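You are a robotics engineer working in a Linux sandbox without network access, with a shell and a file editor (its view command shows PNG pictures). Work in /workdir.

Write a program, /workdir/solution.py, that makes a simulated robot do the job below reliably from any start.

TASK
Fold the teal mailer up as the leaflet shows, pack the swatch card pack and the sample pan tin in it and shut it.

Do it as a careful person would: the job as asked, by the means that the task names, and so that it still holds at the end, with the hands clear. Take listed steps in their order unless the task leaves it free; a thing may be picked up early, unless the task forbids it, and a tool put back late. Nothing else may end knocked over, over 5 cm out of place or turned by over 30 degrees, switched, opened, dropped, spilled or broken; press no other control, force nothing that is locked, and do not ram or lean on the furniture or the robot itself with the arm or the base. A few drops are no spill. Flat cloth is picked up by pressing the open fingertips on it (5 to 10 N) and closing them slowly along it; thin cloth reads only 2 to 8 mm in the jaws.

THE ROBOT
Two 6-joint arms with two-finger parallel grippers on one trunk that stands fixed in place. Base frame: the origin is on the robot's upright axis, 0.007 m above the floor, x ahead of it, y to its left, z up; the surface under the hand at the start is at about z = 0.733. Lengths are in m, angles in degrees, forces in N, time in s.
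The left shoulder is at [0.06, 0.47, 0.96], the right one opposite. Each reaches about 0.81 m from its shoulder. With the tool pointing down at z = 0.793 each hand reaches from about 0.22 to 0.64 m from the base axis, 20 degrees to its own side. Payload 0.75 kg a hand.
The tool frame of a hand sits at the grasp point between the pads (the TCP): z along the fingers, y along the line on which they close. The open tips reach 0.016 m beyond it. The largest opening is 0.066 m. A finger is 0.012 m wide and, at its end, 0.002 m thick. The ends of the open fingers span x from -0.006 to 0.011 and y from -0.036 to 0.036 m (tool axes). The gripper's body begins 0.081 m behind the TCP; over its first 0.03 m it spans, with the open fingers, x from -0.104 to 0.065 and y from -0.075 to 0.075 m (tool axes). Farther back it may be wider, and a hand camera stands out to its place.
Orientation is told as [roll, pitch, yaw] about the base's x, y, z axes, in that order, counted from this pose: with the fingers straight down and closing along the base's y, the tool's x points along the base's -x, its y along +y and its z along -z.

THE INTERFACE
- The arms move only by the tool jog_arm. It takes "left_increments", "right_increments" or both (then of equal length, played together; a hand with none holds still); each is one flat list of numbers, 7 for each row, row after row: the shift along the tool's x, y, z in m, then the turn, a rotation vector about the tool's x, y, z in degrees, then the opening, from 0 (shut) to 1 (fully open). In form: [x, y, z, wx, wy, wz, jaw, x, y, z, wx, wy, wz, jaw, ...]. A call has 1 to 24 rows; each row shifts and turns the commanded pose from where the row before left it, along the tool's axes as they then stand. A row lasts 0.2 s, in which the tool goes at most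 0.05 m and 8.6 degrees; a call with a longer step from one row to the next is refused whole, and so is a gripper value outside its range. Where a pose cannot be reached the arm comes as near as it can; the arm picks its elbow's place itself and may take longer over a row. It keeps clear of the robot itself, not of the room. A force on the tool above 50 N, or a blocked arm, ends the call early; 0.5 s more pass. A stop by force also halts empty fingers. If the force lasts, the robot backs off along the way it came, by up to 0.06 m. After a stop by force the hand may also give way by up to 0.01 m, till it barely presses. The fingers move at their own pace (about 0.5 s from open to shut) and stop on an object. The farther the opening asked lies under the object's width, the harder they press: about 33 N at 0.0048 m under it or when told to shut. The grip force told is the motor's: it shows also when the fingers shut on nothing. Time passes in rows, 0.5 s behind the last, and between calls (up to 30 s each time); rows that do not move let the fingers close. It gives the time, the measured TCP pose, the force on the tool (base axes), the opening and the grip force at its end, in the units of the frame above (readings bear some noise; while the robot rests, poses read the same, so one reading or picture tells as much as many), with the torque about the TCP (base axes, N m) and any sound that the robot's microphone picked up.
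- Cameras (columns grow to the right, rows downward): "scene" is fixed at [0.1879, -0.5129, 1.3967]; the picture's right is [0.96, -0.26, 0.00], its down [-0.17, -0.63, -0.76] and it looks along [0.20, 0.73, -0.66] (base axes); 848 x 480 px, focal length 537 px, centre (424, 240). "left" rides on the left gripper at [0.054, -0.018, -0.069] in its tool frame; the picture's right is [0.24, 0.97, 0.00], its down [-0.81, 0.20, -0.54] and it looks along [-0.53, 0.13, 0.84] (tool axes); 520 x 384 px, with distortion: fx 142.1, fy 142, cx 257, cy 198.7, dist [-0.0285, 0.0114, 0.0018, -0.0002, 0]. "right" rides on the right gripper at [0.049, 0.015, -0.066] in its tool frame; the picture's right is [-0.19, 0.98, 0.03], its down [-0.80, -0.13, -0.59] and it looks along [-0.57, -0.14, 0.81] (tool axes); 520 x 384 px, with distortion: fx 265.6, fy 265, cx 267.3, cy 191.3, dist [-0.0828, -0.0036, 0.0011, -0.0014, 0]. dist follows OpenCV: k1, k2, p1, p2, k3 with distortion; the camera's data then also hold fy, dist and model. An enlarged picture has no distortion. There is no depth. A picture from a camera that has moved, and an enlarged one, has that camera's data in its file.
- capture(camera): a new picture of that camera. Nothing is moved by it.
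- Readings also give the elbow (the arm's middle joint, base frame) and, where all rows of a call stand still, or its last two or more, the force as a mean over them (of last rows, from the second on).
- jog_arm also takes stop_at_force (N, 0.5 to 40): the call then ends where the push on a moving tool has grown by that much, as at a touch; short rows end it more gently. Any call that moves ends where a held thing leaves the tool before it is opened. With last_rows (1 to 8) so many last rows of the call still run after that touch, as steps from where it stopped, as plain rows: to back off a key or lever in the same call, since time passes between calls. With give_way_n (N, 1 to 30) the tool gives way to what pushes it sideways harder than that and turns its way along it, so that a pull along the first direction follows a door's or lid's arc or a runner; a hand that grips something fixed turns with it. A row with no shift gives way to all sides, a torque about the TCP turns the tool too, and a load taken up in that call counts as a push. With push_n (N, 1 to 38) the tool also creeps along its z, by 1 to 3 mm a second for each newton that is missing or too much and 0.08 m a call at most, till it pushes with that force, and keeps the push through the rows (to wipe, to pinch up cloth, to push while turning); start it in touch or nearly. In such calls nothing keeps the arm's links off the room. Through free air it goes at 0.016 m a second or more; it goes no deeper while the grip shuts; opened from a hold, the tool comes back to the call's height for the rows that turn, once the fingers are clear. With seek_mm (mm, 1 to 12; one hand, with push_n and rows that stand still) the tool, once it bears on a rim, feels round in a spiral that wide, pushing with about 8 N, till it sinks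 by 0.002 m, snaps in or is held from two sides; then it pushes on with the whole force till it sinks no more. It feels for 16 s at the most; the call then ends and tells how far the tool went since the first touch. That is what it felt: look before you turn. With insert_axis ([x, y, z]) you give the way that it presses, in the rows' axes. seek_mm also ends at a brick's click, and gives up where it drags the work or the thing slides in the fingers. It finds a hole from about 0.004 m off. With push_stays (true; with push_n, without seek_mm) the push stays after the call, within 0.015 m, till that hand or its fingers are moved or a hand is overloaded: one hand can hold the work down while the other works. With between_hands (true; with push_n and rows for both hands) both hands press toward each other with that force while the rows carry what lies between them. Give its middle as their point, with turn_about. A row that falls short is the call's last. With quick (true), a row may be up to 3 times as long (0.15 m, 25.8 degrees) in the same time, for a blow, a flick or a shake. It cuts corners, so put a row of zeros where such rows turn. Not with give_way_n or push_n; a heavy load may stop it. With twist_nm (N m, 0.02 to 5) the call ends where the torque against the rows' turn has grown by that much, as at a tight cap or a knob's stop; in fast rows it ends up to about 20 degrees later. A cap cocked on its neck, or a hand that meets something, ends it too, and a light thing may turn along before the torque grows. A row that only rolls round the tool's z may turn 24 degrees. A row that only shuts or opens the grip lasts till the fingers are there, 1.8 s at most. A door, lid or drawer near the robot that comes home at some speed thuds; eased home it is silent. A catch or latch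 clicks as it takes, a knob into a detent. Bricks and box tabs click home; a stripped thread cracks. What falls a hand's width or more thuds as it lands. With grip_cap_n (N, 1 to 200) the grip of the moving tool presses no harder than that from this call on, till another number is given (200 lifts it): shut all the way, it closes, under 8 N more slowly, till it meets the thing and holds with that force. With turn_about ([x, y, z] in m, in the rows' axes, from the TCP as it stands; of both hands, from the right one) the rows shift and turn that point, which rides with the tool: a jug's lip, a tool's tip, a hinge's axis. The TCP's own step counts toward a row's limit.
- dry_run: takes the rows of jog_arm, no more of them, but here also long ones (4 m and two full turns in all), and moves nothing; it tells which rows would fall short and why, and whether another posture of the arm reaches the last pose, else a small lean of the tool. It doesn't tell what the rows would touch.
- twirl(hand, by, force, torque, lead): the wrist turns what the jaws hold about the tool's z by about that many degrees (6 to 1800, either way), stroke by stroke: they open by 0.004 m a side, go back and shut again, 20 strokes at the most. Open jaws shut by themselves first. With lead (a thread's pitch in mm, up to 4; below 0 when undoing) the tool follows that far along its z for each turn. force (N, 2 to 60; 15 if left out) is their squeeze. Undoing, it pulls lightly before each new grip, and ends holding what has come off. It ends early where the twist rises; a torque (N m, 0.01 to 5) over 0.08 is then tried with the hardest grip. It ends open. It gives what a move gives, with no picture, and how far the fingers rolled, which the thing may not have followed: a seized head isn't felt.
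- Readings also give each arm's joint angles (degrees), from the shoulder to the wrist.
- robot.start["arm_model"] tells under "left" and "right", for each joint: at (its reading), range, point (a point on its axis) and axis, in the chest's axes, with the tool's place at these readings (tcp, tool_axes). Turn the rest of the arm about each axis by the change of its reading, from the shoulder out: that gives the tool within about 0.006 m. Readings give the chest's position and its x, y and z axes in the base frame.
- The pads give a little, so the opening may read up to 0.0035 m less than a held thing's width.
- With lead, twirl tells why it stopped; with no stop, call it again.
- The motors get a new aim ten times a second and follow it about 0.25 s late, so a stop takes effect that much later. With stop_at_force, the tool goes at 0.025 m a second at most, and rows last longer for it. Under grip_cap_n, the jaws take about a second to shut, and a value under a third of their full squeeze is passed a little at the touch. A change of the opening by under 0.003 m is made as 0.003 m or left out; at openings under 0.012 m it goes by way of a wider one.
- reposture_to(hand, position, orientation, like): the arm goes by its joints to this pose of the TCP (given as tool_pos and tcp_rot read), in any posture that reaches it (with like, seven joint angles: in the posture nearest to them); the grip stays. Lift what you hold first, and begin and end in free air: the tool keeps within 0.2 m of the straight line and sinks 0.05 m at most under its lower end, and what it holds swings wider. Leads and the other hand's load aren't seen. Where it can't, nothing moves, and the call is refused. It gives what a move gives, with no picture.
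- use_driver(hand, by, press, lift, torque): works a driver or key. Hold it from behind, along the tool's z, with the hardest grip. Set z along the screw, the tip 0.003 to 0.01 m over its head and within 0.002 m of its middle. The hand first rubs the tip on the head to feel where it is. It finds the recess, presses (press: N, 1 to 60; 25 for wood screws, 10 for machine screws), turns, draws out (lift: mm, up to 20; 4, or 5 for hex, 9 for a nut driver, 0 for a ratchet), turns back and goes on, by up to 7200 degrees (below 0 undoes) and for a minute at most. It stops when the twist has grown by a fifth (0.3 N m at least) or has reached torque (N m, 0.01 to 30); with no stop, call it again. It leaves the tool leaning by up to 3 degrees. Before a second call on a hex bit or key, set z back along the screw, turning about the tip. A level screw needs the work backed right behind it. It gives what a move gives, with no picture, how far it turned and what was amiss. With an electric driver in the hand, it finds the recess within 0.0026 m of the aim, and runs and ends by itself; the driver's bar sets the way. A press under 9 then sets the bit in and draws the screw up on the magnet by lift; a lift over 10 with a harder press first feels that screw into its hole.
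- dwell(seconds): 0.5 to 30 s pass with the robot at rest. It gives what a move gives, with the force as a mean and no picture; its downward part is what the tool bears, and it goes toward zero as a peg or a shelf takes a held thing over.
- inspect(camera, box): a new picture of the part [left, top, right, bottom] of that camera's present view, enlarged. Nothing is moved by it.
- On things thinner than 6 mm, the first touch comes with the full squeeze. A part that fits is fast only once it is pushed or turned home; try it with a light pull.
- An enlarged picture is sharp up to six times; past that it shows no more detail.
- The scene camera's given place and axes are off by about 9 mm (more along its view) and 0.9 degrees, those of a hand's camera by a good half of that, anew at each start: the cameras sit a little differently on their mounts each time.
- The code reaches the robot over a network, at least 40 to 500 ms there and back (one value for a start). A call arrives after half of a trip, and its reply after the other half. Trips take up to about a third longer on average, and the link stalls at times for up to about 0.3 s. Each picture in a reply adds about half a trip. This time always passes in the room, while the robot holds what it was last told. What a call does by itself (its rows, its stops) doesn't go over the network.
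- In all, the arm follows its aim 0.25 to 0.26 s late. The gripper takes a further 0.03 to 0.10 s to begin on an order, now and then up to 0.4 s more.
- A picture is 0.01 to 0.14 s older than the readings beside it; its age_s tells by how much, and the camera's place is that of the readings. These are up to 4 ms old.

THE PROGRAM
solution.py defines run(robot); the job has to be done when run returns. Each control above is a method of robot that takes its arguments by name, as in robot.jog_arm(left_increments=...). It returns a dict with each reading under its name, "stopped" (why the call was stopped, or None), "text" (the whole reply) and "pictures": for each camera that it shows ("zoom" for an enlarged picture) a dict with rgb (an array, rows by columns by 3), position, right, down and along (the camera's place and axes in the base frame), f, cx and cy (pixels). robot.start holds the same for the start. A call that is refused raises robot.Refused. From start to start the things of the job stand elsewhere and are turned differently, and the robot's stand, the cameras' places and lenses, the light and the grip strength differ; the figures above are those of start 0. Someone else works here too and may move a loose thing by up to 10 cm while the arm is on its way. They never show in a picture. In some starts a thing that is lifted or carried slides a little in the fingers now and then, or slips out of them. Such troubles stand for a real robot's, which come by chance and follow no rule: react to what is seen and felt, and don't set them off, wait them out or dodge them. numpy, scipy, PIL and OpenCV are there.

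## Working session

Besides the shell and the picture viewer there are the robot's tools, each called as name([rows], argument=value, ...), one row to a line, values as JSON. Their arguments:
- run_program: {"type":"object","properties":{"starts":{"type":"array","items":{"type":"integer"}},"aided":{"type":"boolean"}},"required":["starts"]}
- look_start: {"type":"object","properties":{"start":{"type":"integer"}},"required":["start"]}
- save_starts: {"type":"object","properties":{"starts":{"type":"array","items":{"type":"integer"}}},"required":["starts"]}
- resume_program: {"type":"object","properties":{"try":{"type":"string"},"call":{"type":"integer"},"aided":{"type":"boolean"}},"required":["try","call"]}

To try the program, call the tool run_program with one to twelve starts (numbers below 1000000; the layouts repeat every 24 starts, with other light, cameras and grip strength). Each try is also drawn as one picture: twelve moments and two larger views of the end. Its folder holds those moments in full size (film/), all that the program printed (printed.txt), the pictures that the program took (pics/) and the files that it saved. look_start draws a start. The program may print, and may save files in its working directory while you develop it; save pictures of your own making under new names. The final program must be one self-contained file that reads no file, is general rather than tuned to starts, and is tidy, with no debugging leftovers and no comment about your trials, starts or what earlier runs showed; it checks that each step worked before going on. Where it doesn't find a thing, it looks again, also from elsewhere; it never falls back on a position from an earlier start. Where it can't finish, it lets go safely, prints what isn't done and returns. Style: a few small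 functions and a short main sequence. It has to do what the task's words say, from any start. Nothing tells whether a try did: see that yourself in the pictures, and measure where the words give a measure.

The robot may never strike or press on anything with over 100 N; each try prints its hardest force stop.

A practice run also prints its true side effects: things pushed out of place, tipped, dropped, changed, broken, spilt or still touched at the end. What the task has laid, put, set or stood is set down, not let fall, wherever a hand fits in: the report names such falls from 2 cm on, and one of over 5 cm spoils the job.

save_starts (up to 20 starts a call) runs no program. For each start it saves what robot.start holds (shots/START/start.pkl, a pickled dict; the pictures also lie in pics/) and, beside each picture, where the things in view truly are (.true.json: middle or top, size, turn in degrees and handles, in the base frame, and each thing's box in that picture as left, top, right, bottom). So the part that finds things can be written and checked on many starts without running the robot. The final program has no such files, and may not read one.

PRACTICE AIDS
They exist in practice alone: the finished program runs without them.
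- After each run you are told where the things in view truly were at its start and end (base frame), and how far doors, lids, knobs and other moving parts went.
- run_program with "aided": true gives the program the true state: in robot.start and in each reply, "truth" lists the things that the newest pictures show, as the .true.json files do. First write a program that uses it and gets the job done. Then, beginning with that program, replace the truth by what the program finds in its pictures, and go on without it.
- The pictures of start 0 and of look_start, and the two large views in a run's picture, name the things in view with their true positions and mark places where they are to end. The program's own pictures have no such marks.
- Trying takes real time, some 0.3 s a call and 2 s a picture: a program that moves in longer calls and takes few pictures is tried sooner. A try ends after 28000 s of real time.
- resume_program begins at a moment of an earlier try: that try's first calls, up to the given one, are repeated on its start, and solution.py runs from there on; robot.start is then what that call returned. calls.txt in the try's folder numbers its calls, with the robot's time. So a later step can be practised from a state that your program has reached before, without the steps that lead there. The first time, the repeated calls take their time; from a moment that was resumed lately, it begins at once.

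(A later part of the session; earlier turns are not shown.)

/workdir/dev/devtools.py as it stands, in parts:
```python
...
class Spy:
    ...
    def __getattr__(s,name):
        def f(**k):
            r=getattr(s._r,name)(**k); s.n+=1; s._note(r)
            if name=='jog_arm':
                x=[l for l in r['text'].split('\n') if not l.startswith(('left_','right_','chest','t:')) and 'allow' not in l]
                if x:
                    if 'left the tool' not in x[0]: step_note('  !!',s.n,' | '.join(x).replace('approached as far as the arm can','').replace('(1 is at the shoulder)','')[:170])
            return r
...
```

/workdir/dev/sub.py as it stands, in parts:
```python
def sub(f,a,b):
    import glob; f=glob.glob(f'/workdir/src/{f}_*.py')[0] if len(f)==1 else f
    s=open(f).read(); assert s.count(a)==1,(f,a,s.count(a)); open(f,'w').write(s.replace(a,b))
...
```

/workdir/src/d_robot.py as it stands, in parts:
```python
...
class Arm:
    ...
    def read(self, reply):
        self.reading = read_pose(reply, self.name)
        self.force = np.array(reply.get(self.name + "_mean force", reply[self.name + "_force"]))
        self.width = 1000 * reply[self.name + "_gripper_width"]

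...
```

```bash
cd /workdir && cat src/i_items.py src/k_place.py src/l_holds.py src/m_main.py
```

```text
# ---------------------------------------------------------------- the things to pack

CLASP = tip([0, 2, 5], rot(17 * X) @ tool(-Z, X))  # the hand round a thing's long sides, in the thing's frame


def room(s, T, mailer):
    """How much a hand has to spare on its way down to a pose, at the robot and at these points of the mailer."""
    def spare(T):
        points = carry(inv(T), mailer)[:, None]
        return min(slack(s, T), np.maximum(HAND[:, 0] - points, points - HAND[:, 1]).max(2).min())
    return min(spare(pose(z * Z) @ T) for z in (0, 35, 70))


def best_clasp(place, mailer):
    """(room, side, pose) of the best way to take a thing that lies at this pose."""
    options = [(s, place @ laid(0, 0, turn, 0) @ CLASP) for s in (1, -1) for turn in (0, 180)]
    return max(((room(s, T, mailer), s, T) for s, T in options), key=lambda option: option[0])


def push(job, item):
    """Pushes a thing that can't be taken where it lies toward the middle of the nearer arm's reach."""
    def stroke(heading, tilt, turn):
        frame = laid(x, y, heading, job.frame[2, 3])
        behind = abs(frame[:3, 0] @ item.pose[:3, :2]) @ [0.34, 0.5] * item.length
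        return [frame @ tip([along - behind, 0, 7], rot(tilt * Y) @ rot(turn * Z) @ DOWN) for along in (-8 - max(tilt, 0) / 3, 45)]

    rig, (x, y, _) = job.rig, place_of(item.pose)
    s = 1 if y < 0 else -1
    options = product(atan2(-330 * s - y, 400 - x) + np.arange(-45, 46, 15), (0, 15, 25, 35, 42), (0, 180))
    first, last = max((stroke(*option) for option in options), key=lambda way: min(room(s, T, mailer_of(job)) for T in way))
    rig.travel(s, first @ pose(-90 * Z), 24, parked(s))
    rig.settle(s, pose(22 * Z) @ first)
    rig.move({s: [first, last, blend(last, first, 0.15), pose(50 * Z) @ last]}, step=5)


def mailer_of(job):
    return cloud(job.frame, job.angles)


def pick(job, item):
    """Lifts a thing by its long sides. Gives the hand's side, or None if it has to be looked for anew."""
    rig = job.rig
    spare, s, T = best_clasp(item.pose, mailer_of(job))
    if spare < 0:
        return push(job, item)
    rig.travel(s, pose(70 * Z) @ T, OPEN, parked(s))
    rig.settle(s, pose(35 * Z) @ T)
    seen = fit_item(rig.look(s), [place_of(item.pose)], job.frame[2, 3])
    if seen.match > 0.45 and norm(seen.pose - item.pose) < 12:
        T = job.origin = seen.pose @ inv(item.pose) @ T
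        rig.move({s: [pose(20 * Z) @ T, T]}, step=5)
        job.grip(s, 0, grip_cap_n=14)
        if not 34 < job.grip(s, 0) < 58:
            job.grip(s, OPEN, grip_cap_n=200)
    rig.move({s: pose(42 * Z) @ T}, step=8)
    return s if holds_item(job, s) else None


def holds_item(job, s):
    return job.rig.arms[s].jaw == 0 and job.rig.arms[s].width > 34


def set_down(job, s, T, way_up):
    job.rig.move({s: [pose(-Z) @ T] * 2}, step=5)
    job.grip(s, job.rig.arms[s].width + 9)
    job.rig.move({s: pose(way_up) @ T}, step=8, grip_cap_n=200)


def shove(job, s, start, end):
    """Pushes a thing along the mailer's floor, away from the hand's side."""
    def at(x, z):
        return pose([x, 2, z]) @ CLASP
    job.go(s, at(start, 75), 0)
    job.go(s, [at(start, 5), at(end, 5), at(end + 5, 5), at(end + 5, 80)], step=5)


def put_in(job, s, packed):
    """Sets the thing in a hand down in the mailer, beside those at these x."""
    width = job.rig.arms[s].width + 1
    T = pose([np.copysign(47 - width / 2, -s * packed[0] if packed else -1), 4, CARD]) @ CLASP
    job.shift(s, 45 * Z, step=12)
    job.rig.travel(s, job.world(s, pose([100, -12, 85]) @ T)[0], 0, job.world(s, pose([270, -20, 100]) @ T)[0])
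    job.go(s, pose([0, -12, 80]) @ T, step=12)
    job.settle(s, pose(68 * Z) @ T)
    if holds_item(job, s):
        set_down(job, s, job.world(s, T)[0], [-8, 0, 80])
        if not packed:
            shove(job, s, width - 33, width - 62)
    job.shift(s, [30, -17, 10], [190, -17, 30])


def look_for_items(job):
    for offset in (0, 70, -60, 150):
        views = job.look_round(offset=offset)
        if len(job.items) == 2:
            return views
    raise Trouble("one of the things to pack wasn't found")


def pack_items(job):
    """Packs things till both are seen to lie in the mailer."""
    for _ in range(8):
        look_for_items(job)
        places = [place_of(inv(job.frame) @ item.pose) for item in job.items]
        outside = [item for item, (x, y, _) in zip(job.items, places) if abs(x) > 80 or abs(y) > 50]
        if not outside:
            return True
        job.look(1)
        job.rig.travel(1, parked(1), OPEN)
        if s := pick(job, max(outside, key=lambda item: item.length)):
            put_in(job, s, [x for x, y, _ in places if abs(x) <= 80 and abs(y) <= 50])
    return False


# ---------------------------------------------------------------- making room and bringing the mailer to hand

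WORKPLACE = (368, -28, -94), (404, 28, -86)  # between these x, y and yaw both hands reach all of the mailer
PIVOT = pose([0, 45, 0])
OPEN_BOX = {name: 90 for name in PANELS if name not in ("lid", "tuck", ("wing", 1), ("wing", -1))}
LOW_HANDS = np.vstack([plane_grid(np.arange(*xs, 6), np.arange(*ys, 6), 0).reshape(-1, 3) for xs, ys in (
    ((-276, 128), (-140, 152)), ((-345, 346), (-24, 25)), ((140, 179), (122, 181)))])  # where they pass low while folding
HANDY = (abs(TABLE_GRID[..., 0] - 450) < 170) & (abs(norm(abs(TABLE_GRID[..., :2]) - shoulder(-1)[:2], axis=2) - 420) < 160)


def route(start, middle, goal):
    """Poses that shift the mailer's pivot to a spot, turn it there and shift it on to its goal."""
    first, last = place_of(start @ PIVOT), place_of(goal @ PIVOT)
    last[2] = first[2] + wrap(last[2] - first[2])
    keys = np.array([first, [*middle, first[2]], [*middle, last[2]], last])
    steps = [v for a, b in zip(keys, keys[1:]) for v in np.linspace(a, b, int(norm((b - a) / [10, 10, 3]) + 0.9), endpoint=False)]
    return np.array([laid(*v, start[2, 3]) for v in steps + [last]]) @ inv(PIVOT)


def plan(job, top):
    """The mailer's way to the place of work, as far as the leaflet allows; that place; and [(thing, spot)] to move first."""
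    def weigh(work, path):
        swept = np.vstack([carry(T, rim) for T in path])
        away = distance_to(np.vstack([swept, carry(work, LOW_HANDS)]))
        cost = len(path) + 8 * max(16 - leaflet[cells(swept)].min(), 0) + 8 * max(70 - inland[cells((path @ PIVOT)[:, :3, 3])].min(), 0)
        moves = []
        for item, other in (job.items, job.items[::-1]):
            if away[cells(carry(item.pose, 1.2 * item.length * LABEL))].min() < 8 or hemmed(item, work):
                spots = TABLE_GRID[HANDY & (away > 60) & (inland > 48) & (distance_to(other.pose[None, :3, 3]) > 110)]
                efforts = norm(spots[:, :2] - item.pose[:2, 3], axis=1) / 10 + np.maximum(80 - inland[cells(spots)], 0) / 3
                cost += 15 + efforts.min(initial=1000)
                moves += [(item, spots[efforts.argmin()])] if len(spots) else []
        return cost, path, work, moves

    def hemmed(item, work):
        return best_clasp(item.pose, cloud(work, OPEN_BOX))[0] < 4 < best_clasp(item.pose, cloud(work, {}))[0]

    inland, leaflet = distance_to(~top), distance_to(~top & (TABLE_GRID[..., 0] > 520))
    rim = cloud(np.eye(4), job.angles)
    rim, options = rim[rim[:, 2] < 30], []
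    for y in {np.clip(job.frame[1, 3], -20, 20), -15, 15}:
        work = laid(385 if inland[cells(np.array([330, y]))] > 45 else 398, y, -90, job.frame[2, 3])
        goal = max((pose(-back * X) @ work for back in range(0, 86, 5)), key=lambda T: min(leaflet[cells(carry(T, rim))].min(), 16))
        middles = [*product(range(310, 421, 22), range(-160, 161, 40)), *((T @ PIVOT)[:2, 3] for T in (job.frame, goal))]
        options += [weigh(work, route(job.frame, middle, goal)) for middle in middles]
    return min(options, key=lambda option: option[0])[1:]


def move_aside(job, item, spot, work):
    if s := pick(job, item):
        options = [laid(*spot[:2], yaw, job.frame[2, 3]) @ CLASP for yaw in range(0, 360, 15)]
        T = max(options, key=lambda T: room(s, T, cloud(work, OPEN_BOX)))
        job.rig.travel(s, pose(42 * Z) @ T, 0)
        if holds_item(job, s):
            set_down(job, s, T, 60 * Z)


def probe(job, s, T):
    """Presses the shut fingertips down at a pose on the mailer. Gives the height at which they stop."""
    job.rig.move({s: job.frame @ pose(14 * Z) @ T}, {s: 0})
    job.rig.settle(s, job.frame @ pose(7 * Z) @ T)
    job.rig.move({s: [job.frame @ pose(-1.5 * Z) @ T] * 2}, step=2)
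    return job.hand(s)[2, 3]


def enter_slot(job, s, T):
    """Feels about a pose on the mailer till the shut fingertips sink into the slot there."""
    beside = probe(job, s, pose(-8 * X) @ T)
    return any(probe(job, s, pose(dx * X) @ T) < beside - 1.5 for dx in (0.3, -1.7, 2.3, -3.7, 4.3))


def reached(s, held, frames):
    return list(takewhile(lambda frame: slack(s, frame @ held) > 0, frames))


def slide(job, s, T, frames):
    """Takes the mailer through poses by the fingertips in its slot, making up for their play as the pictures show it."""
    rig, held = job.rig, T
    for part in (*np.array_split(frames, 1 + len(frames) // 8), frames[-1:], frames[-1:]):
        if not (part := reached(s, held, part)):
            break
        rig.move({s: [frame @ held for frame in part]}, step=6, turn=3)
        job.frame = part[-1]
        job.seek([rig.look_from_scene(), rig.look(s)], 0)
        held = inv(job.frame) @ rig.arms[s].aim
        if norm((held - T)[:3, 3]) > 16:
            return
    rig.move({s: job.frame @ T}, step=3, turn=3)


def drag(job, path):
    """Slides the mailer along a path by a slot of its base, as far as one arm reaches."""
    rig = job.rig
    slots = [(s, tip([76.75 * x, 0, -0.5], tool(-Z, e * X))) for s, x, e in product((1, -1), repeat=3)]
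    s, T = max(slots, key=lambda slot: len(reached(*slot, path)) + min(slack(slot[0], frame @ slot[1]) for frame in path) / 1000)
    if not (frames := reached(s, T, path)):
        raise Trouble("the mailer lies out of reach")
    rig.travel(s, in_reach(s, job.frame @ pose(120 * Z) @ T), OPEN, parked(s))
    if job.locate(rig.look(s)) and norm((job.frame - path[0])[:2, 3]) < 15:
        if enter_slot(job, s, T):
            slide(job, s, T, frames)
        job.shift(s, 60 * Z, step=6)


def set_out(job):
    """Brings the mailer to where both hands can work on it, with the things to pack out of the way."""
    for _ in range(14):
        views = look_for_items(job)
        covered = (panel_at(carry(inv(job.frame), TABLE_GRID)) > 0) | (distance_to(np.array([item.pose[:3, 3] for item in job.items])) < 40)
        path, work, moves = plan(job, table_top(views, job.frame[2, 3], covered))
        if moves:
            move_aside(job, *moves[0], work)
        elif (abs(place_of(inv(path[-1]) @ job.frame)) > [10, 12, 3]).any():
            drag(job, path)
        else:
            return
    raise Trouble("the mailer couldn't be brought within reach of both hands")


# ---------------------------------------------------------------- holding the mailer for the other hand

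def hold_flat(job, s):
    """Holds the mailer down by a flat side panel."""
    T = tip([128, 0, CARD], lean(42, 0, 90))
    let_go(job)
    if job.angles["back"] < 60:
        set_out(job)
    job.holder, job.way_out = s, [pose(3 * Z) @ T, pose(50 * Z) @ T]
    job.press(s, T, 10, 60)
    job.look(-s)
    return norm((job.hand(s) - T)[:3, 3]) < 15


def hold_front(job, s, x=22, slant=38, height=42, entry=88):
    """Pinches the front wall, sets it upright, draws the mailer back if it has strayed and presses it down."""
    def at(angle, up):
        return panel_poses({"front": angle})["front"] @ tip([x, -51.5 - up, CARD / 2], tool([-sin(slant), cos(slant), 0], Z))

    let_go(job)
    job.look(s)
    out = pose(52 * (cos(entry) - cos(job.angles["front"])) * Y)
    job.travel(s, out @ at(entry, 85), 56)
    job.holder, job.way_out = s, [at(88, height), at(entry, height + 6), at(entry, 77), pose([110, -15, 25]) @ at(entry, 77)]
    job.go(s, [out @ at(entry, height + 6), at(88, height)])
    job.settle(s, at(88, height))
    job.grip(s, 0)
    job.frame = laid(*np.clip(place_of(job.frame), *WORKPLACE), job.frame[2, 3])
    job.go(s, [at(88, height), at(88, height - 6)], step=5)
    job.look(-s, {"front": 88})
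    return norm((job.hand(s) - at(88, height))[:3, 3]) < 8


def hold_middle(job, s):
    """Pinches the front wall in between the wings."""
    return hold_front(job, s, 10, 8, 36, 72)


def hold_lid(job, s):
    """Lays a fingertip on the lid, which the other hand has pushed half down by the root of its tuck flap."""
    job.travel(s, ASIDE, 0)
    job.look(-s)
    lid, tuck = min(job.angles["lid"], AJAR), job.angles["tuck"]
    job.travel(-s, on_tuck(lid, tuck, 16, 30), 0)
    job.settle(-s, on_tuck(lid, tuck, 16, 10))
    job.go(-s, [on_tuck(turn, tuck + 8, 16, -1) for turn in sweep(lid, AJAR)], step=3)
    job.look(s, {"lid": AJAR, "tuck": tuck + 14})
    job.angles["tuck"] = tuck + 3
    if job.angles["lid"] < 40:  # a wing has come down on a side wall
        job.shift(-s, [0, -40, 10], [120, -50, 30], step=6)
        for side in (-s, s):
            work(job, (hold_middle, side), (fold_wing, -side, 158))
        return False
    job.travel(s, on_lid(AJAR, 40), 0)
    job.holder, job.way_out = s, [on_lid(AJAR, 30), on_lid(AJAR, 50)]
    job.settle(s, on_lid(AJAR, 8))
    job.go(s, on_lid(AJAR, -1), step=3)
    job.go(-s, on_tuck(AJAR, tuck, 16, 20))
    return True


def let_go(job):
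    if s := job.holder:
        job.holder = 0
        job.go(s, job.way_out[0])
        job.grip(s, max(50, job.rig.arms[s].jaw))
        job.go(s, job.way_out[1:])
        job.travel(s, ASIDE, OPEN)


def free_hands(job):
    """Puts back a thing that is being carried and takes both hands off the mailer."""
    for s in (1, -1):
        if holds_item(job, s):
            job.shift(s, max(85 - job.hand(s)[2, 3], 0) * Z, step=8)
            job.rig.travel(s, pose(60 * Z) @ job.origin, 0)
            set_down(job, s, job.origin, 60 * Z)
        if s != job.holder:
            job.rig.withdraw(s)
    let_go(job)


def work(job, hold, *steps):
    """Does steps under a hold, if any; each is (function, arguments...). After a mishap it frees the hands, looks and goes on."""
    steps = list(steps)
    for attempt in range(4):
        try:
            if attempt:
                free_hands(job)
                job.look(-hold[1] if hold else 1, unsure=True)
            if hold:
                insist(job, *hold)
            while steps:
                insist(job, *steps[0])
                del steps[0]
            return let_go(job)
        except Trouble:
            if attempt == 3:
                raise


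# ---------------------------------------------------------------- the job

def fold_walls(job):
    work(job, (hold_flat, 1), (start_wall, -1, "back"))
    work(job, (hold_flat, 1), (start_wall, -1, "front"), (overbend_wall, -1, "front"), (overbend_wall, -1, "back"),
         (fold_ear, -1, "back"), (fold_ear, -1, "front"))


def fold_sides(job):
    work(job, (hold_front, -1), (fold_ear, 1, "back"), (fold_ear, 1, "front"), (stand_back_wall, 1), (raise_side, 1), (roll_side, 1))
    work(job, (hold_front, 1), (raise_side, -1), (roll_side, -1))


def pack(job):
    work(job, None, (pack_items,))


def crease_lid(job):
    work(job, (hold_front, -1), (fold_tuck,), (fold_wing, 1))
    work(job, (hold_middle, 1), (fold_wing, -1))


def shut(job):
    for _ in range(3):
        work(job, (hold_lid, -1), (tuck_in, 1))
        job.wait(10)
        job.look(1, {"lid": 90, "tuck": 88})
        if job.angles["lid"] > 85:
            return
    raise Trouble("the lid doesn't stay shut")


STAGES = [fold_walls, fold_sides, pack, crease_lid, shut]
```

```bash
cd /workdir; cat dev/sub.py dev/env.py dev/coll.py dev/audit.py dev/region2.py
```

```text
def sub(f,a,b):
    import glob; f=glob.glob(f'/workdir/src/{f}_*.py')[0] if len(f)==1 else f
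    s=open(f).read(); assert s.count(a)==1,(f,a,s.count(a)); open(f,'w').write(s.replace(a,b))
def redef(f,name,new):
    """replace a function/method (by name) with new source"""
    import glob,ast; f=glob.glob(f'/workdir/src/{f}_*.py')[0] if len(f)==1 else f
    s=open(f).read(); L=s.split('\n'); n=[x for x in ast.walk(ast.parse(s)) if isinstance(x,(ast.FunctionDef,ast.ClassDef)) and x.name==name]; assert len(n)==1,(f,name,len(n))
    a,b=n[0].lineno-1,n[0].end_lineno
    if not new:
        while b<len(L) and not L[b].strip(): b+=1
    L[a:b]=new.strip('\n').split('\n') if new else []; open(f,'w').write('\n'.join(L))
import glob
for _f in sorted(glob.glob('/workdir/src/[a-y]_*.py'))+['/workdir/dev/devtools.py','/workdir/dev/coll.py']: exec(compile(open(_f).read(),_f,'exec'))
B0=pose([385,0,742],rot(-90*Z))
def at(p,R,tip=(2.6,0,16),B=B0): return B@pose(p,R)@pose(-np.array(tip,float))
# clearance model (dev only): needs a_geom, b_model
from scipy.spatial import ConvexHull
from scipy.optimize import minimize
def _box(lo,hi): return np.array([[x,y,z] for x in(lo[0],hi[0]) for y in(lo[1],hi[1]) for z in(lo[2],hi[2])],float)
# the finger from 20 mm behind its tip on
_FING=np.array([[x,y,z] for z,xs,ys in((-4,(-9.6,11.9),(1.5,10)),(-36,(-21,18.5),(4,23)),(-53,(-27.5,27),(6,26)),(-74,(-20,20),(6,26))) for x in xs for y in ys],float)
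_PARTS={'rail':_box((-20,-75,-105),(20,75,-74)),'body':_box((-40,-25,-135),(20,25,-86)),'d405':_box((-112,-22,-139),(-40,22,-94)),'cam':_box((20,-30,-100),(63,30,-73)),
 'wrist':np.array([[35*cos(a),35*sin(a),z] for a in range(0,360,45) for z in(-135,-225)]),'f+':_FING,'f-':_FING*[1,-1,1]}
_HULL={k:ConvexHull(v) for k,v in _PARTS.items()}
_EQ={k:np.unique(h.equations.round(5),axis=0) for k,h in _HULL.items()}
_SURF={k:np.unique(np.vstack([np.linspace(h.points[t[i]],h.points[t[i-1]],6) for t in h.simplices for i in range(3)]).round(1),axis=0) for k,h in _HULL.items()}
def _sh(k,jaw): return {'f+':.5,'f-':-.5}.get(k,0)*jaw*Y
def _grid(o):
    g=np.stack(np.meshgrid(*[np.arange(a+2,b,9) for a,b in zip(o.min(0),o.max(0))]),-1).reshape(-1,2)
    g=np.vstack([g[inside(o,g)],o,rim_samples(o,5)[0][:,:2]]); return np.c_[g,np.full(len(g),1.5)]
_PP={k:_grid(v[3]) for k,v in PANELS.items()}
_NAMES=list(_PP); _CUT=np.cumsum([0]+[len(_PP[n]) for n in _NAMES])[:-1]; _CACHE={}
def _cloud(angles):
    key=tuple(sorted((nm(k),round(float(v),1)) for k,v in angles.items()))
    if key not in _CACHE:
        P=panel_poses(angles); _CACHE[key]=np.vstack([carry(P[n],_PP[n]) for n in _NAMES])
    return _CACHE[key]
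def forearm(side,T):
    q=inverse(side,T); R=rot(side*q[0]*Z)@rot(q[1]*Y); e=shoulder(side)+R@UPPER_ARM
    return np.linspace(e,T[:3,3]-WRIST_TO_TCP*T[:3,2],8)
def clearances(side,T,jaw,B,angles,other=None):
    out={}; Ti=inv(T); pts=carry(Ti@B,_cloud(angles))
    if other: op=carry(Ti@other[0],np.vstack([v+_sh(k,other[1]) for k,v in _SURF.items()]))
    for k,E in _EQ.items():
        d=np.minimum.reduceat((E[:,:3]@(pts-_sh(k,jaw)).T+E[:,3:]).max(0),_CUT)-1.5
        for n,v in zip(_NAMES,d): out[k,nm(n)]=v
        w=carry(T,_SURF[k]+_sh(k,jaw)); out[k,'table']=w[:,2].min()-B[2,3]; out[k,'platform']=np.maximum(w[:,0]-173,w[:,2]-833).min()
        if other: out[k,'other']=(E[:,:3]@(op-_sh(k,jaw)).T+E[:,3:]).max(0).min()
    out['arm','mailer']=norm(carry(Ti,forearm(side,T))[:,None]-pts[::9],axis=2).min()-35
    q=inverse(side,T)
    for n,v in(('q1',69-q[1]),('q2',q[2]-25),('q3',170-abs(q[3])),('q4lo',q[4]-8),('q4hi',124-q[4]),('q5',173-abs(q[5]))): out['joint',n]=v
    return out
def worst(c,n=3,lim=12): return ' '.join(f'{a}/{b}={v:.0f}' for (a,b),v in sorted(c.items(),key=lambda t:t[1]*wt(t[0]))[:n] if v*wt((a,b))<lim)
def wt(k): return 4 if k[0] in('f+','f-') and k[1]!='other' else 1.5 if k[0]=='joint' else 1
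def margin(c): return min(v*wt(k) for k,v in c.items())
def W(s,T,B=None): return Job(None,B0 if B is None else B).world(s,T)[0]
def search(states,ranges,n=250,top=3,cap=25,seed=0):
    """states(v) -> [(side, world pose, jaw, B, angles, other)]; prints the v with the most clearance"""
    rng=np.random.default_rng(seed); lo,hi=np.array(ranges,float).T
    def f(v):
        m=np.array([min(margin(clearances(*s)),cap) for s in states(np.clip(v,lo,hi))]); return -(m.min()+.1*m.mean())
    c=sorted(rng.uniform(lo,hi,(n,len(lo))),key=f); res=[]; used=[]
    for v in c:
        if any((abs(v-u)<.25*(hi-lo)+1e-6).all() for u in used): continue
        used.append(v); r=minimize(f,v,method='Nelder-Mead',options=dict(maxfev=40*len(v),initial_simplex=np.vstack([v,v+np.diag(.08*(hi-lo)+1e-3)])))
        v=np.clip(r.x,lo,hi); print(v.round(),f'{-r.fun/1.1:.0f}',' | '.join(worst(clearances(*s),2,20) for s in states(v)))
        if len(used)>=top: break
# worst clearances of each call of a traced run (or of the smoke run: argument 's')
import sys; exec(open('/workdir/dev/env.py').read())
d='/tmp/smoke' if sys.argv[1:2]==['s'] else sys.argv[1] if sys.argv[1:] else sorted(glob.glob('/workdir/runs/*'))[-1]
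f=open(d+'/moves.pkl','rb'); last=None
while True:
    try: n,paths,hands,(B1,A1),(B2,A2)=pickle.load(f)
    except EOFError: break
    N=max(map(len,paths.values()))
    for h,p in paths.items():
        c={}
        for k in list(range(N-1,-1,-4)):
            u=(k+1)/N; get=lambda h:paths[h][min(k,len(paths[h])-1)] if h in paths else hands[h]
            for key,v in clearances(h,*get(h),blend(B1,B2,u),{a:round(A1.get(a,0)*(1-u)+u*A2[a]) for a in A2},get(-h)).items():
                if not(key[0] in('f+','f-') and key[1]!='other' and v>-3): c[key]=min(v,c.get(key,99))
        w=worst(c,3,7); names=''.join(x for x in w if x.isalpha())
        if w and names!=last: print(n,'RL'[h<0],w)
        last=names
# joint slack of each step of a traced run if the mailer stood elsewhere
import sys; exec(open('/workdir/dev/env.py').read())
f=open(sys.argv[1]+'/moves.pkl','rb'); S={}
while True:
    try: n,paths,hands,(B1,A1),(B2,A2)=pickle.load(f)
    except EOFError: break
    w=n.split()[1].split(':')[0]
    if w in('look_for_items','pick','drag','probe','slide','move_aside','set_down','pack_items','free_hands','push','work'): continue
    for h,p in paths.items(): S.setdefault((w,h),[]).extend(inv(B1)@T for T,_ in (p[-1:] if len(p)>30 else p[::-5]))
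def js(s,T):
    q=inverse(s,T); P=carry(T,HAND_POINTS); return min(70-q[1],q[2]-15,175-max(abs(q[2:])),126-q[4],(P[:,::2]-[173,833]).max(1).min())
C=[(385,0,-90),(368,0,-90),(404,0,-90),(385,-25,-90),(385,25,-90),(385,0,-94),(385,0,-86)]
print(C)
for (w,h),L in S.items():
    v=[min(js(h,laid(*c,732)@T) for T in L) for c in C]
    if min(v)<7: print(w,'RL'[h<0],np.round(v).astype(int))
```

```bash
cd /workdir && grep -m2 'stops so far' runs/065_start18/steps.txt | cut -c1-250; python3 - <<'E'
exec(open('dev/sub.py').read())
sub('/workdir/dev/devtools.py',"and 'allow' not in l]","and 'allow' not in l and 'stops so far' not in l]")
E
echo ---2; ./lx 065 2 736 764 170; echo ---13; ./lx 065 13 772 790 170; echo ---15;  ./lx 065 15 705 722 170; echo ---18; ./lx 065 18 757 785 170
```

```text
 !! 87 stops so far: 1, the hardest at 54 N | stopped in row 8 (left hand): the force on the tool passed its limit at 54 N (the readings are from after the stop); the commanded 
 !! 88 stops so far: 1, the hardest at 54 N
---2
736 [hold_lid] L(-240 -10 110) e(1 0 1) F(4 8 -2) w0 box(0 0 0 y-1 t0) 
737 R(127 6 212) e(1 0 -2) F(3 -8 -1) w66 box(0 0 0 y-1 t0) 
739 R(3 54 195) e(0 -2 -2) F(9 -6 -1) w0 box(1 1 0 y0 t0) 
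740 R(3 44 177) e(-1 -1 -1) F(-10 7 0) w0 box(1 1 0 y0 t0) 
741 R(3 44 177) e(-1 1 -1) F(-10 7 -1) w0 box(1 1 0 y0 t0) 
742 R(3 44 177) e(0 1 0) F(-9 6 -2) w0 box(1 1 0 y0 t0) 
744 R(3 -41 112) e(-2 0 4) F(7 -4 5) w0 box(-1 -4 0 y0 t0) back=91 lid=50 tuck=87
745 L(-132 23 218) e(-1 0 -1) F(-3 -8 -1) w66 box(-1 -4 0 y0 t0) 
748 L(-3 22 135) e(0 1 1) F(-8 -11 1) w0 box(-1 0 0 y0 t0) tuck=85
749 L(-3 2 110) e(-1 0 -1) F(8 11 -3) w0 box(-1 0 0 y0 t0) 
750 L(-3 2 110) e(0 -1 0) F(9 11 -2) w0 box(-1 0 0 y0 t0) 
751 L(-3 -3 102) e(2 2 4) F(5 11 -1) w0 box(-1 0 0 y0 t0) tuck=84
752 R(3 -51 133) e(-1 1 1) F(-5 2 -4) w0 box(-1 0 0 y0 t0) lid=51 tuck=67
753 [tuck_in] L(-3 -3 102) e(2 1 4) F(6 10 -1) w0 box(-1 0 0 y0 t0) 
754 R(3 -80 139) e(1 0 -1) F(-9 2 -4) w0 box(-1 0 0 y0 t0) 
756 R(3 -33 86) e(-4 -4 2) F(8 -7 4) w0 box(-3 10 0 y-1 t0) lid=55 tuck=103
757 R(3 -35 77) e(-3 -3 0) F(-2 -2 3) w0 L(-3 -7 98) e(2 4 6) F(6 10 -1) w0 box(-3 14 0 y-1 t0) lid=59 tuck=100
758 R(3 -37 72) e(-2 -3 1) F(-1 -2 4) w0 L(-3 -10 92) e(2 7 10) F(4 7 8) w0 box(-2 15 0 y-1 t0) 
759 R(3 -38 68) e(-2 -3 1) F(-1 -3 4) w0 L(-3 -13 86) e(2 11 16) F(0 11 16) w0 box(-2 15 0 y-1 t0) front=88 lid=60 tuck=97
760 R(3 -41 67) e(-2 -2 1) F(-1 -3 6) w0 L(-3 -15 80) e(3 13 21) F(-3 8 17) w0 box(-2 15 0 y-1 t0) back=90 lid=62 tuck=94
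761 R(93 -86 127) e(1 0 0) F(-7 1 -4) w0 box(-2 13 0 y-1 t0) back=91 front=89 lid=74 tuck=67
763 R(127 6 212) e(1 1 0) F(3 -8 0) w66 box(-2 13 0 y-1 t0) 
---13
774 L(-3 22 135) e(0 -1 -2) F(-7 -9 0) w0 box(-1 0 0 y0 t0) 
775 L(-3 2 110) e(1 1 0) F(7 10 -2) w0 box(-1 0 0 y0 t0) 
776 L(-3 2 110) e(-1 0 0) F(8 11 -3) w0 box(-1 0 0 y0 t0) 
777 L(-3 -3 102) e(-1 3 5) F(7 12 0) w0 box(-1 0 0 y0 t0) lid=49 tuck=86
778 R(3 -51 133) e(-1 0 -3) F(-7 3 -4) w0 box(-1 0 0 y0 t0) tuck=67
779 [tuck_in] L(-3 -3 102) e(-1 3 5) F(6 9 -1) w0 box(-1 0 0 y0 t0) 
780 R(3 -80 140) e(0 0 -2) F(-7 3 -4) w0 box(-1 0 0 y0 t0) 
782 R(3 -33 86) e(-3 -3 1) F(6 -5 4) w0 box(-2 13 0 y1 t0) lid=56 tuck=103
783 R(3 -35 77) e(-1 -3 -1) F(-2 -2 3) w0 L(-3 -7 98) e(-1 3 6) F(6 10 0) w0 box(-2 16 0 y1 t0) lid=59 tuck=99
784 R(3 -37 72) e(-1 -4 -1) F(-1 -2 4) w0 L(-3 -10 92) e(0 6 11) F(1 9 8) w0 box(-2 16 0 y1 t0) 
785 R(3 -38 68) e(-1 -3 -1) F(-1 -3 4) w0 L(-3 -13 86) e(0 9 17) F(-5 7 14) w0 box(-2 16 0 y1 t0) tuck=98
786 R(3 -41 67) e(-1 -3 -3) F(0 -3 3) w0 L(-3 -15 80) e(0 12 21) F(-5 8 20) w0 box(-2 16 0 y1 t0) back=90 front=87 lid=62 tuck=94
787 R(93 -86 127) e(1 1 -2) F(-7 1 -3) w0 box(-2 17 0 y2 t0) back=91 front=89 lid=75 tuck=67
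789 R(126 1 211) e(1 2 -2) F(3 -8 -1) w66 box(-2 17 0 y2 t0) 
---15
707 L(-3 22 135) e(1 0 1) F(-6 -7 1) w0 box(0 0 0 y1 t0) 
708 L(-3 2 110) e(0 0 -1) F(2 4 1) w0 box(0 0 0 y1 t0) 
709 L(-3 -3 102) e(0 1 1) F(-2 1 4) w0 box(0 0 0 y1 t0) lid=53 tuck=75
710 R(3 -51 133) e(-1 -1 -3) F(-9 5 -4) w0 box(0 0 0 y1 t0) tuck=67
711 [tuck_in] L(-3 -3 102) e(0 1 1) F(-1 1 4) w0 box(0 0 0 y1 t0) 
712 R(3 -80 139) e(-1 -1 -3) F(-9 5 -3) w0 box(0 0 0 y1 t0) 
714 R(3 -33 86) e(-5 -6 0) F(8 -7 4) w0 box(-1 9 0 y0 t0) lid=57 tuck=103
715 R(3 -35 77) e(-4 -6 -1) F(1 -4 4) w0 L(-3 -7 98) e(-1 4 3) F(-2 5 10) w0 box(-2 11 0 y0 t0) lid=59 tuck=101
716 R(3 -37 72) e(-4 -5 -1) F(-1 -3 4) w0 L(-3 -10 92) e(-1 7 8) F(-2 7 14) w0 box(-2 11 0 y0 t0) 
717 R(3 -38 68) e(-3 -5 -1) F(-2 -3 4) w0 L(-3 -13 86) e(-1 11 15) F(-5 6 17) w0 box(-2 11 0 y0 t0) lid=60 tuck=99
718 R(3 -41 67) e(-3 -5 -1) F(-3 -2 4) w0 L(-3 -15 80) e(-1 13 19) F(-7 7 21) w0 box(-1 11 0 y0 t0) back=90 front=87 lid=62 tuck=96
719 R(93 -86 127) e(0 -2 -1) F(-8 2 -4) w0 box(-1 11 2 y0 t2) back=91 front=89 lid=75 tuck=67
721 R(127 6 212) e(0 -1 0) F(3 -8 0) w66 box(-1 11 2 y0 t2) 
---18
759 L(-3 22 135) e(1 -2 -1) F(-7 -9 0) w0 box(-1 0 0 y0 t0) 
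760 L(-3 2 110) e(0 0 0) F(8 11 -3) w0 box(-1 0 0 y0 t0) 
761 L(-3 -3 102) e(0 4 6) F(7 11 -1) w0 box(-1 0 0 y0 t0) lid=49
762 R(3 -51 133) e(1 -1 -2) F(-10 2 -3) w0 box(-1 0 0 y0 t0) tuck=67
763 [tuck_in] L(-3 -3 102) e(0 3 5) F(7 10 -1) w0 box(-1 0 0 y0 t0) 
764 R(3 -80 139) e(0 -3 -1) F(-9 3 -4) w0 box(-1 0 0 y0 t0) 
766 R(3 -33 86) e(-2 -7 -2) F(8 -6 2) w0 box(-1 0 0 y0 t0) lid=51 tuck=117
767 R(3 -35 77) e(0 -5 -3) F(-2 -2 4) w0 L(-3 -7 98) e(0 5 8) F(2 7 1) w0 box(-1 0 0 y0 t0) lid=53 tuck=119
768 R(3 -37 72) e(-1 -5 -4) F(-2 -2 3) w0 L(-3 -10 92) e(1 3 4) F(5 8 0) w0 box(-1 0 0 y0 t0) lid=61
769 R(3 -38 68) e(-1 -5 -3) F(-2 -3 2) w0 L(-3 -13 86) e(0 3 6) F(1 2 5) w0 box(-1 1 0 y0 t0) lid=66 tuck=117
770 R(3 -41 67) e(-2 -5 -3) F(-1 -3 2) w0 L(-3 -15 80) e(0 4 3) F(1 4 5) w0 box(-1 2 0 y0 t0) lid=72 tuck=112
771 R(93 -86 127) e(0 0 -1) F(-7 1 -3) w0 box(-1 3 0 y0 t0) tuck=102
773 R(128 10 213) e(3 -2 -2) F(3 -8 -1) w66 box(-1 3 0 y0 t0) 
775 R(389 -87 246) e(1 1 0) F(-2 7 1) w66 box(-1 2 0 y0 t0) 
777 R(259 -54 284) e(-4 0 -2) F(5 -5 -3) w66 box(-1 2 0 y0 t0) 
779 R(259 -60 284) e(-2 0 -2) F(4 -6 -5) w66 box(-1 2 0 y0 t0) 
781 R(259 -66 287) e(-1 1 -2) F(5 -8 -4) w66 box(-1 2 0 y0 t0) 
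783 R(389 -87 246) e(-2 0 1) F(-2 7 3) w66 box(-1 2 0 y0 t0) 
785 R(84 0 231) e(-1 1 -3) F(6 -8 -2) w66 box(0 -2 0 y1 t0) 
```

```bash
cd /workdir && for s in 2 9 13 15 18; do echo "--- $s"; grep -v '^#' runs/065_start$s/log.txt | awk '/\[/{p=0} /\[press_top\]/{p=1} p' | grep -v 'w66' | cut -c1-140; done
```

```text
--- 2
413 [press_top] R(77 0 100) e(-2 -2 1) F(8 -4 2) w0 box(1 0 1 y-1 t1) 
414 R(77 0 68) e(2 -2 -1) F(-2 0 3) w0 box(1 0 1 y-1 t1) 
415 R(77 0 68) e(2 1 0) F(-2 1 3) w0 box(1 0 1 y-1 t1) 
416 R(77 0 68) e(0 0 -2) F(1 1 3) w0 box(1 0 1 y-1 t1) 
417 R(77 0 68) e(0 1 0) F(-2 2 3) w0 box(1 0 1 y-1 t1) 
418 R(77 0 80) e(-2 -2 1) F(-1 0 -5) w0 box(3 -1 1 y-1 t1) 
492 [press_top] L(-77 0 100) e(2 0 0) F(-7 -5 2) w0 box(-2 0 2 y0 t1) 
493 L(-77 0 68) e(0 -2 -1) F(1 0 3) w0 box(-2 0 2 y0 t1) 
494 L(-77 0 68) e(0 2 0) F(1 1 3) w0 box(-2 0 2 y0 t1) 
495 L(-77 0 68) e(0 1 -1) F(3 2 3) w0 box(-2 0 2 y0 t1) 
496 L(-77 0 68) e(-1 0 0) F(2 2 3) w0 box(-2 0 2 y0 t1) 
497 L(-77 0 68) e(0 -1 0) F(3 1 2) w0 box(-2 0 2 y0 t1) 
498 L(-77 0 80) e(0 0 -2) F(-1 0 -5) w0 box(-2 0 1 y0 t1) Linn=85 Ltop=94
--- 9
512 [press_top] R(77 0 100) e(-2 2 2) F(7 -4 2) w0 box(2 -1 1 y1 t1) 
513 R(77 0 68) e(1 -1 0) F(-1 1 3) w0 box(2 -1 1 y1 t1) 
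514 R(77 0 68) e(1 0 -2) F(3 -1 2) w0 box(2 -1 1 y1 t1) 
515 R(77 0 68) e(-1 1 0) F(-1 1 4) w0 box(2 -1 1 y1 t1) 
516 R(77 0 68) e(0 0 0) F(-1 1 2) w0 box(2 -1 1 y1 t1) 
517 R(77 0 80) e(-2 -2 1) F(0 0 -6) w0 box(2 -2 1 y1 t1) Rinn=86 Rtop=94
591 [press_top] L(-77 0 100) e(0 1 1) F(-7 -5 2) w0 box(-3 1 1 y1 t1) 
592 L(-77 0 68) e(-2 1 -1) F(0 2 3) w0 box(-3 1 1 y1 t1) 
593 L(-77 0 68) e(0 1 0) F(2 1 4) w0 box(-3 1 1 y1 t1) 
594 L(-77 0 80) e(3 -2 2) F(0 1 -5) w0 box(-3 -1 1 y2 t1) Linn=98
--- 13
467 [press_top] R(77 0 100) e(-3 -1 1) F(6 -4 1) w0 box(1 1 0 y0 t0) 
468 R(77 0 68) e(0 -1 -1) F(-2 1 3) w0 box(1 1 0 y0 t0) 
469 R(77 0 68) e(0 0 0) F(-1 1 3) w0 box(1 1 0 y0 t0) 
470 R(77 0 80) e(-2 0 2) F(1 0 -4) w0 box(2 -1 0 y0 t0) Rinn=97 Rtop=82 back=88 front=88 heard: click
543 [press_top] L(-77 0 100) e(0 -1 1) F(-6 -4 1) w0 box(-1 0 2 y0 t2) 
544 L(-77 0 68) e(0 -1 -1) F(1 0 3) w0 box(-1 0 2 y0 t2) 
545 L(-77 0 68) e(-1 0 -1) F(-1 0 1) w0 box(-1 0 2 y0 t2) 
546 L(-77 0 68) e(1 -1 -2) F(-3 -2 1) w0 box(-1 0 2 y0 t2) 
547 L(-77 0 68) e(0 -1 0) F(2 1 2) w0 box(-1 0 2 y0 t2) 
548 L(-77 0 80) e(1 0 3) F(-1 0 -5) w0 box(-2 0 1 y1 t1) 
--- 15
433 [press_top] R(77 0 100) e(-2 0 1) F(8 -4 2) w0 box(1 1 0 y0 t0) 
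434 R(77 0 68) e(0 -1 0) F(-1 0 3) w0 box(1 1 0 y0 t0) 
435 R(77 0 80) e(0 -2 -1) F(1 -1 -5) w0 box(2 0 0 y-1 t0) Rinn=94 Rtop=85
514 [press_top] L(-77 0 100) e(1 -1 0) F(-6 -3 2) w0 box(0 0 1 y0 t1) 
515 L(-77 0 68) e(0 -1 -1) F(1 0 3) w0 box(0 0 1 y0 t1) 
516 L(-77 0 68) e(0 1 -1) F(1 0 3) w0 box(0 0 1 y0 t1) 
517 L(-77 0 68) e(-1 -1 1) F(1 1 2) w0 box(0 0 1 y0 t1) 
518 L(-77 0 80) e(1 0 2) F(0 0 -5) w0 box(0 0 0 y0 t0) Linn=85 Ltop=94
--- 18
455 [press_top] R(77 0 100) e(-2 -3 0) F(7 -4 1) w0 box(2 0 1 y0 t1) 
456 R(77 0 68) e(-2 -1 2) F(-1 2 2) w0 box(2 0 1 y0 t1) 
457 R(77 0 68) e(0 1 0) F(-2 1 3) w0 box(2 0 1 y0 t1) 
458 R(77 0 80) e(0 0 -2) F(1 -1 -5) w0 box(3 0 1 y-1 t1) Rinn=86 Rtop=93
559 [press_top] L(-77 0 100) e(2 -1 0) F(-7 -5 1) w0 box(-2 0 1 y0 t1) 
560 L(-77 0 68) e(0 -2 0) F(2 1 3) w0 box(-2 0 1 y0 t1) 
561 L(-77 0 68) e(-1 1 -1) F(2 2 2) w0 box(-2 0 1 y0 t1) 
562 L(-77 0 68) e(0 1 0) F(1 1 3) w0 box(-2 0 1 y0 t1) 
563 L(-77 0 80) e(1 -1 0) F(-1 -1 -4) w0 box(-3 0 1 y1 t1) 
```

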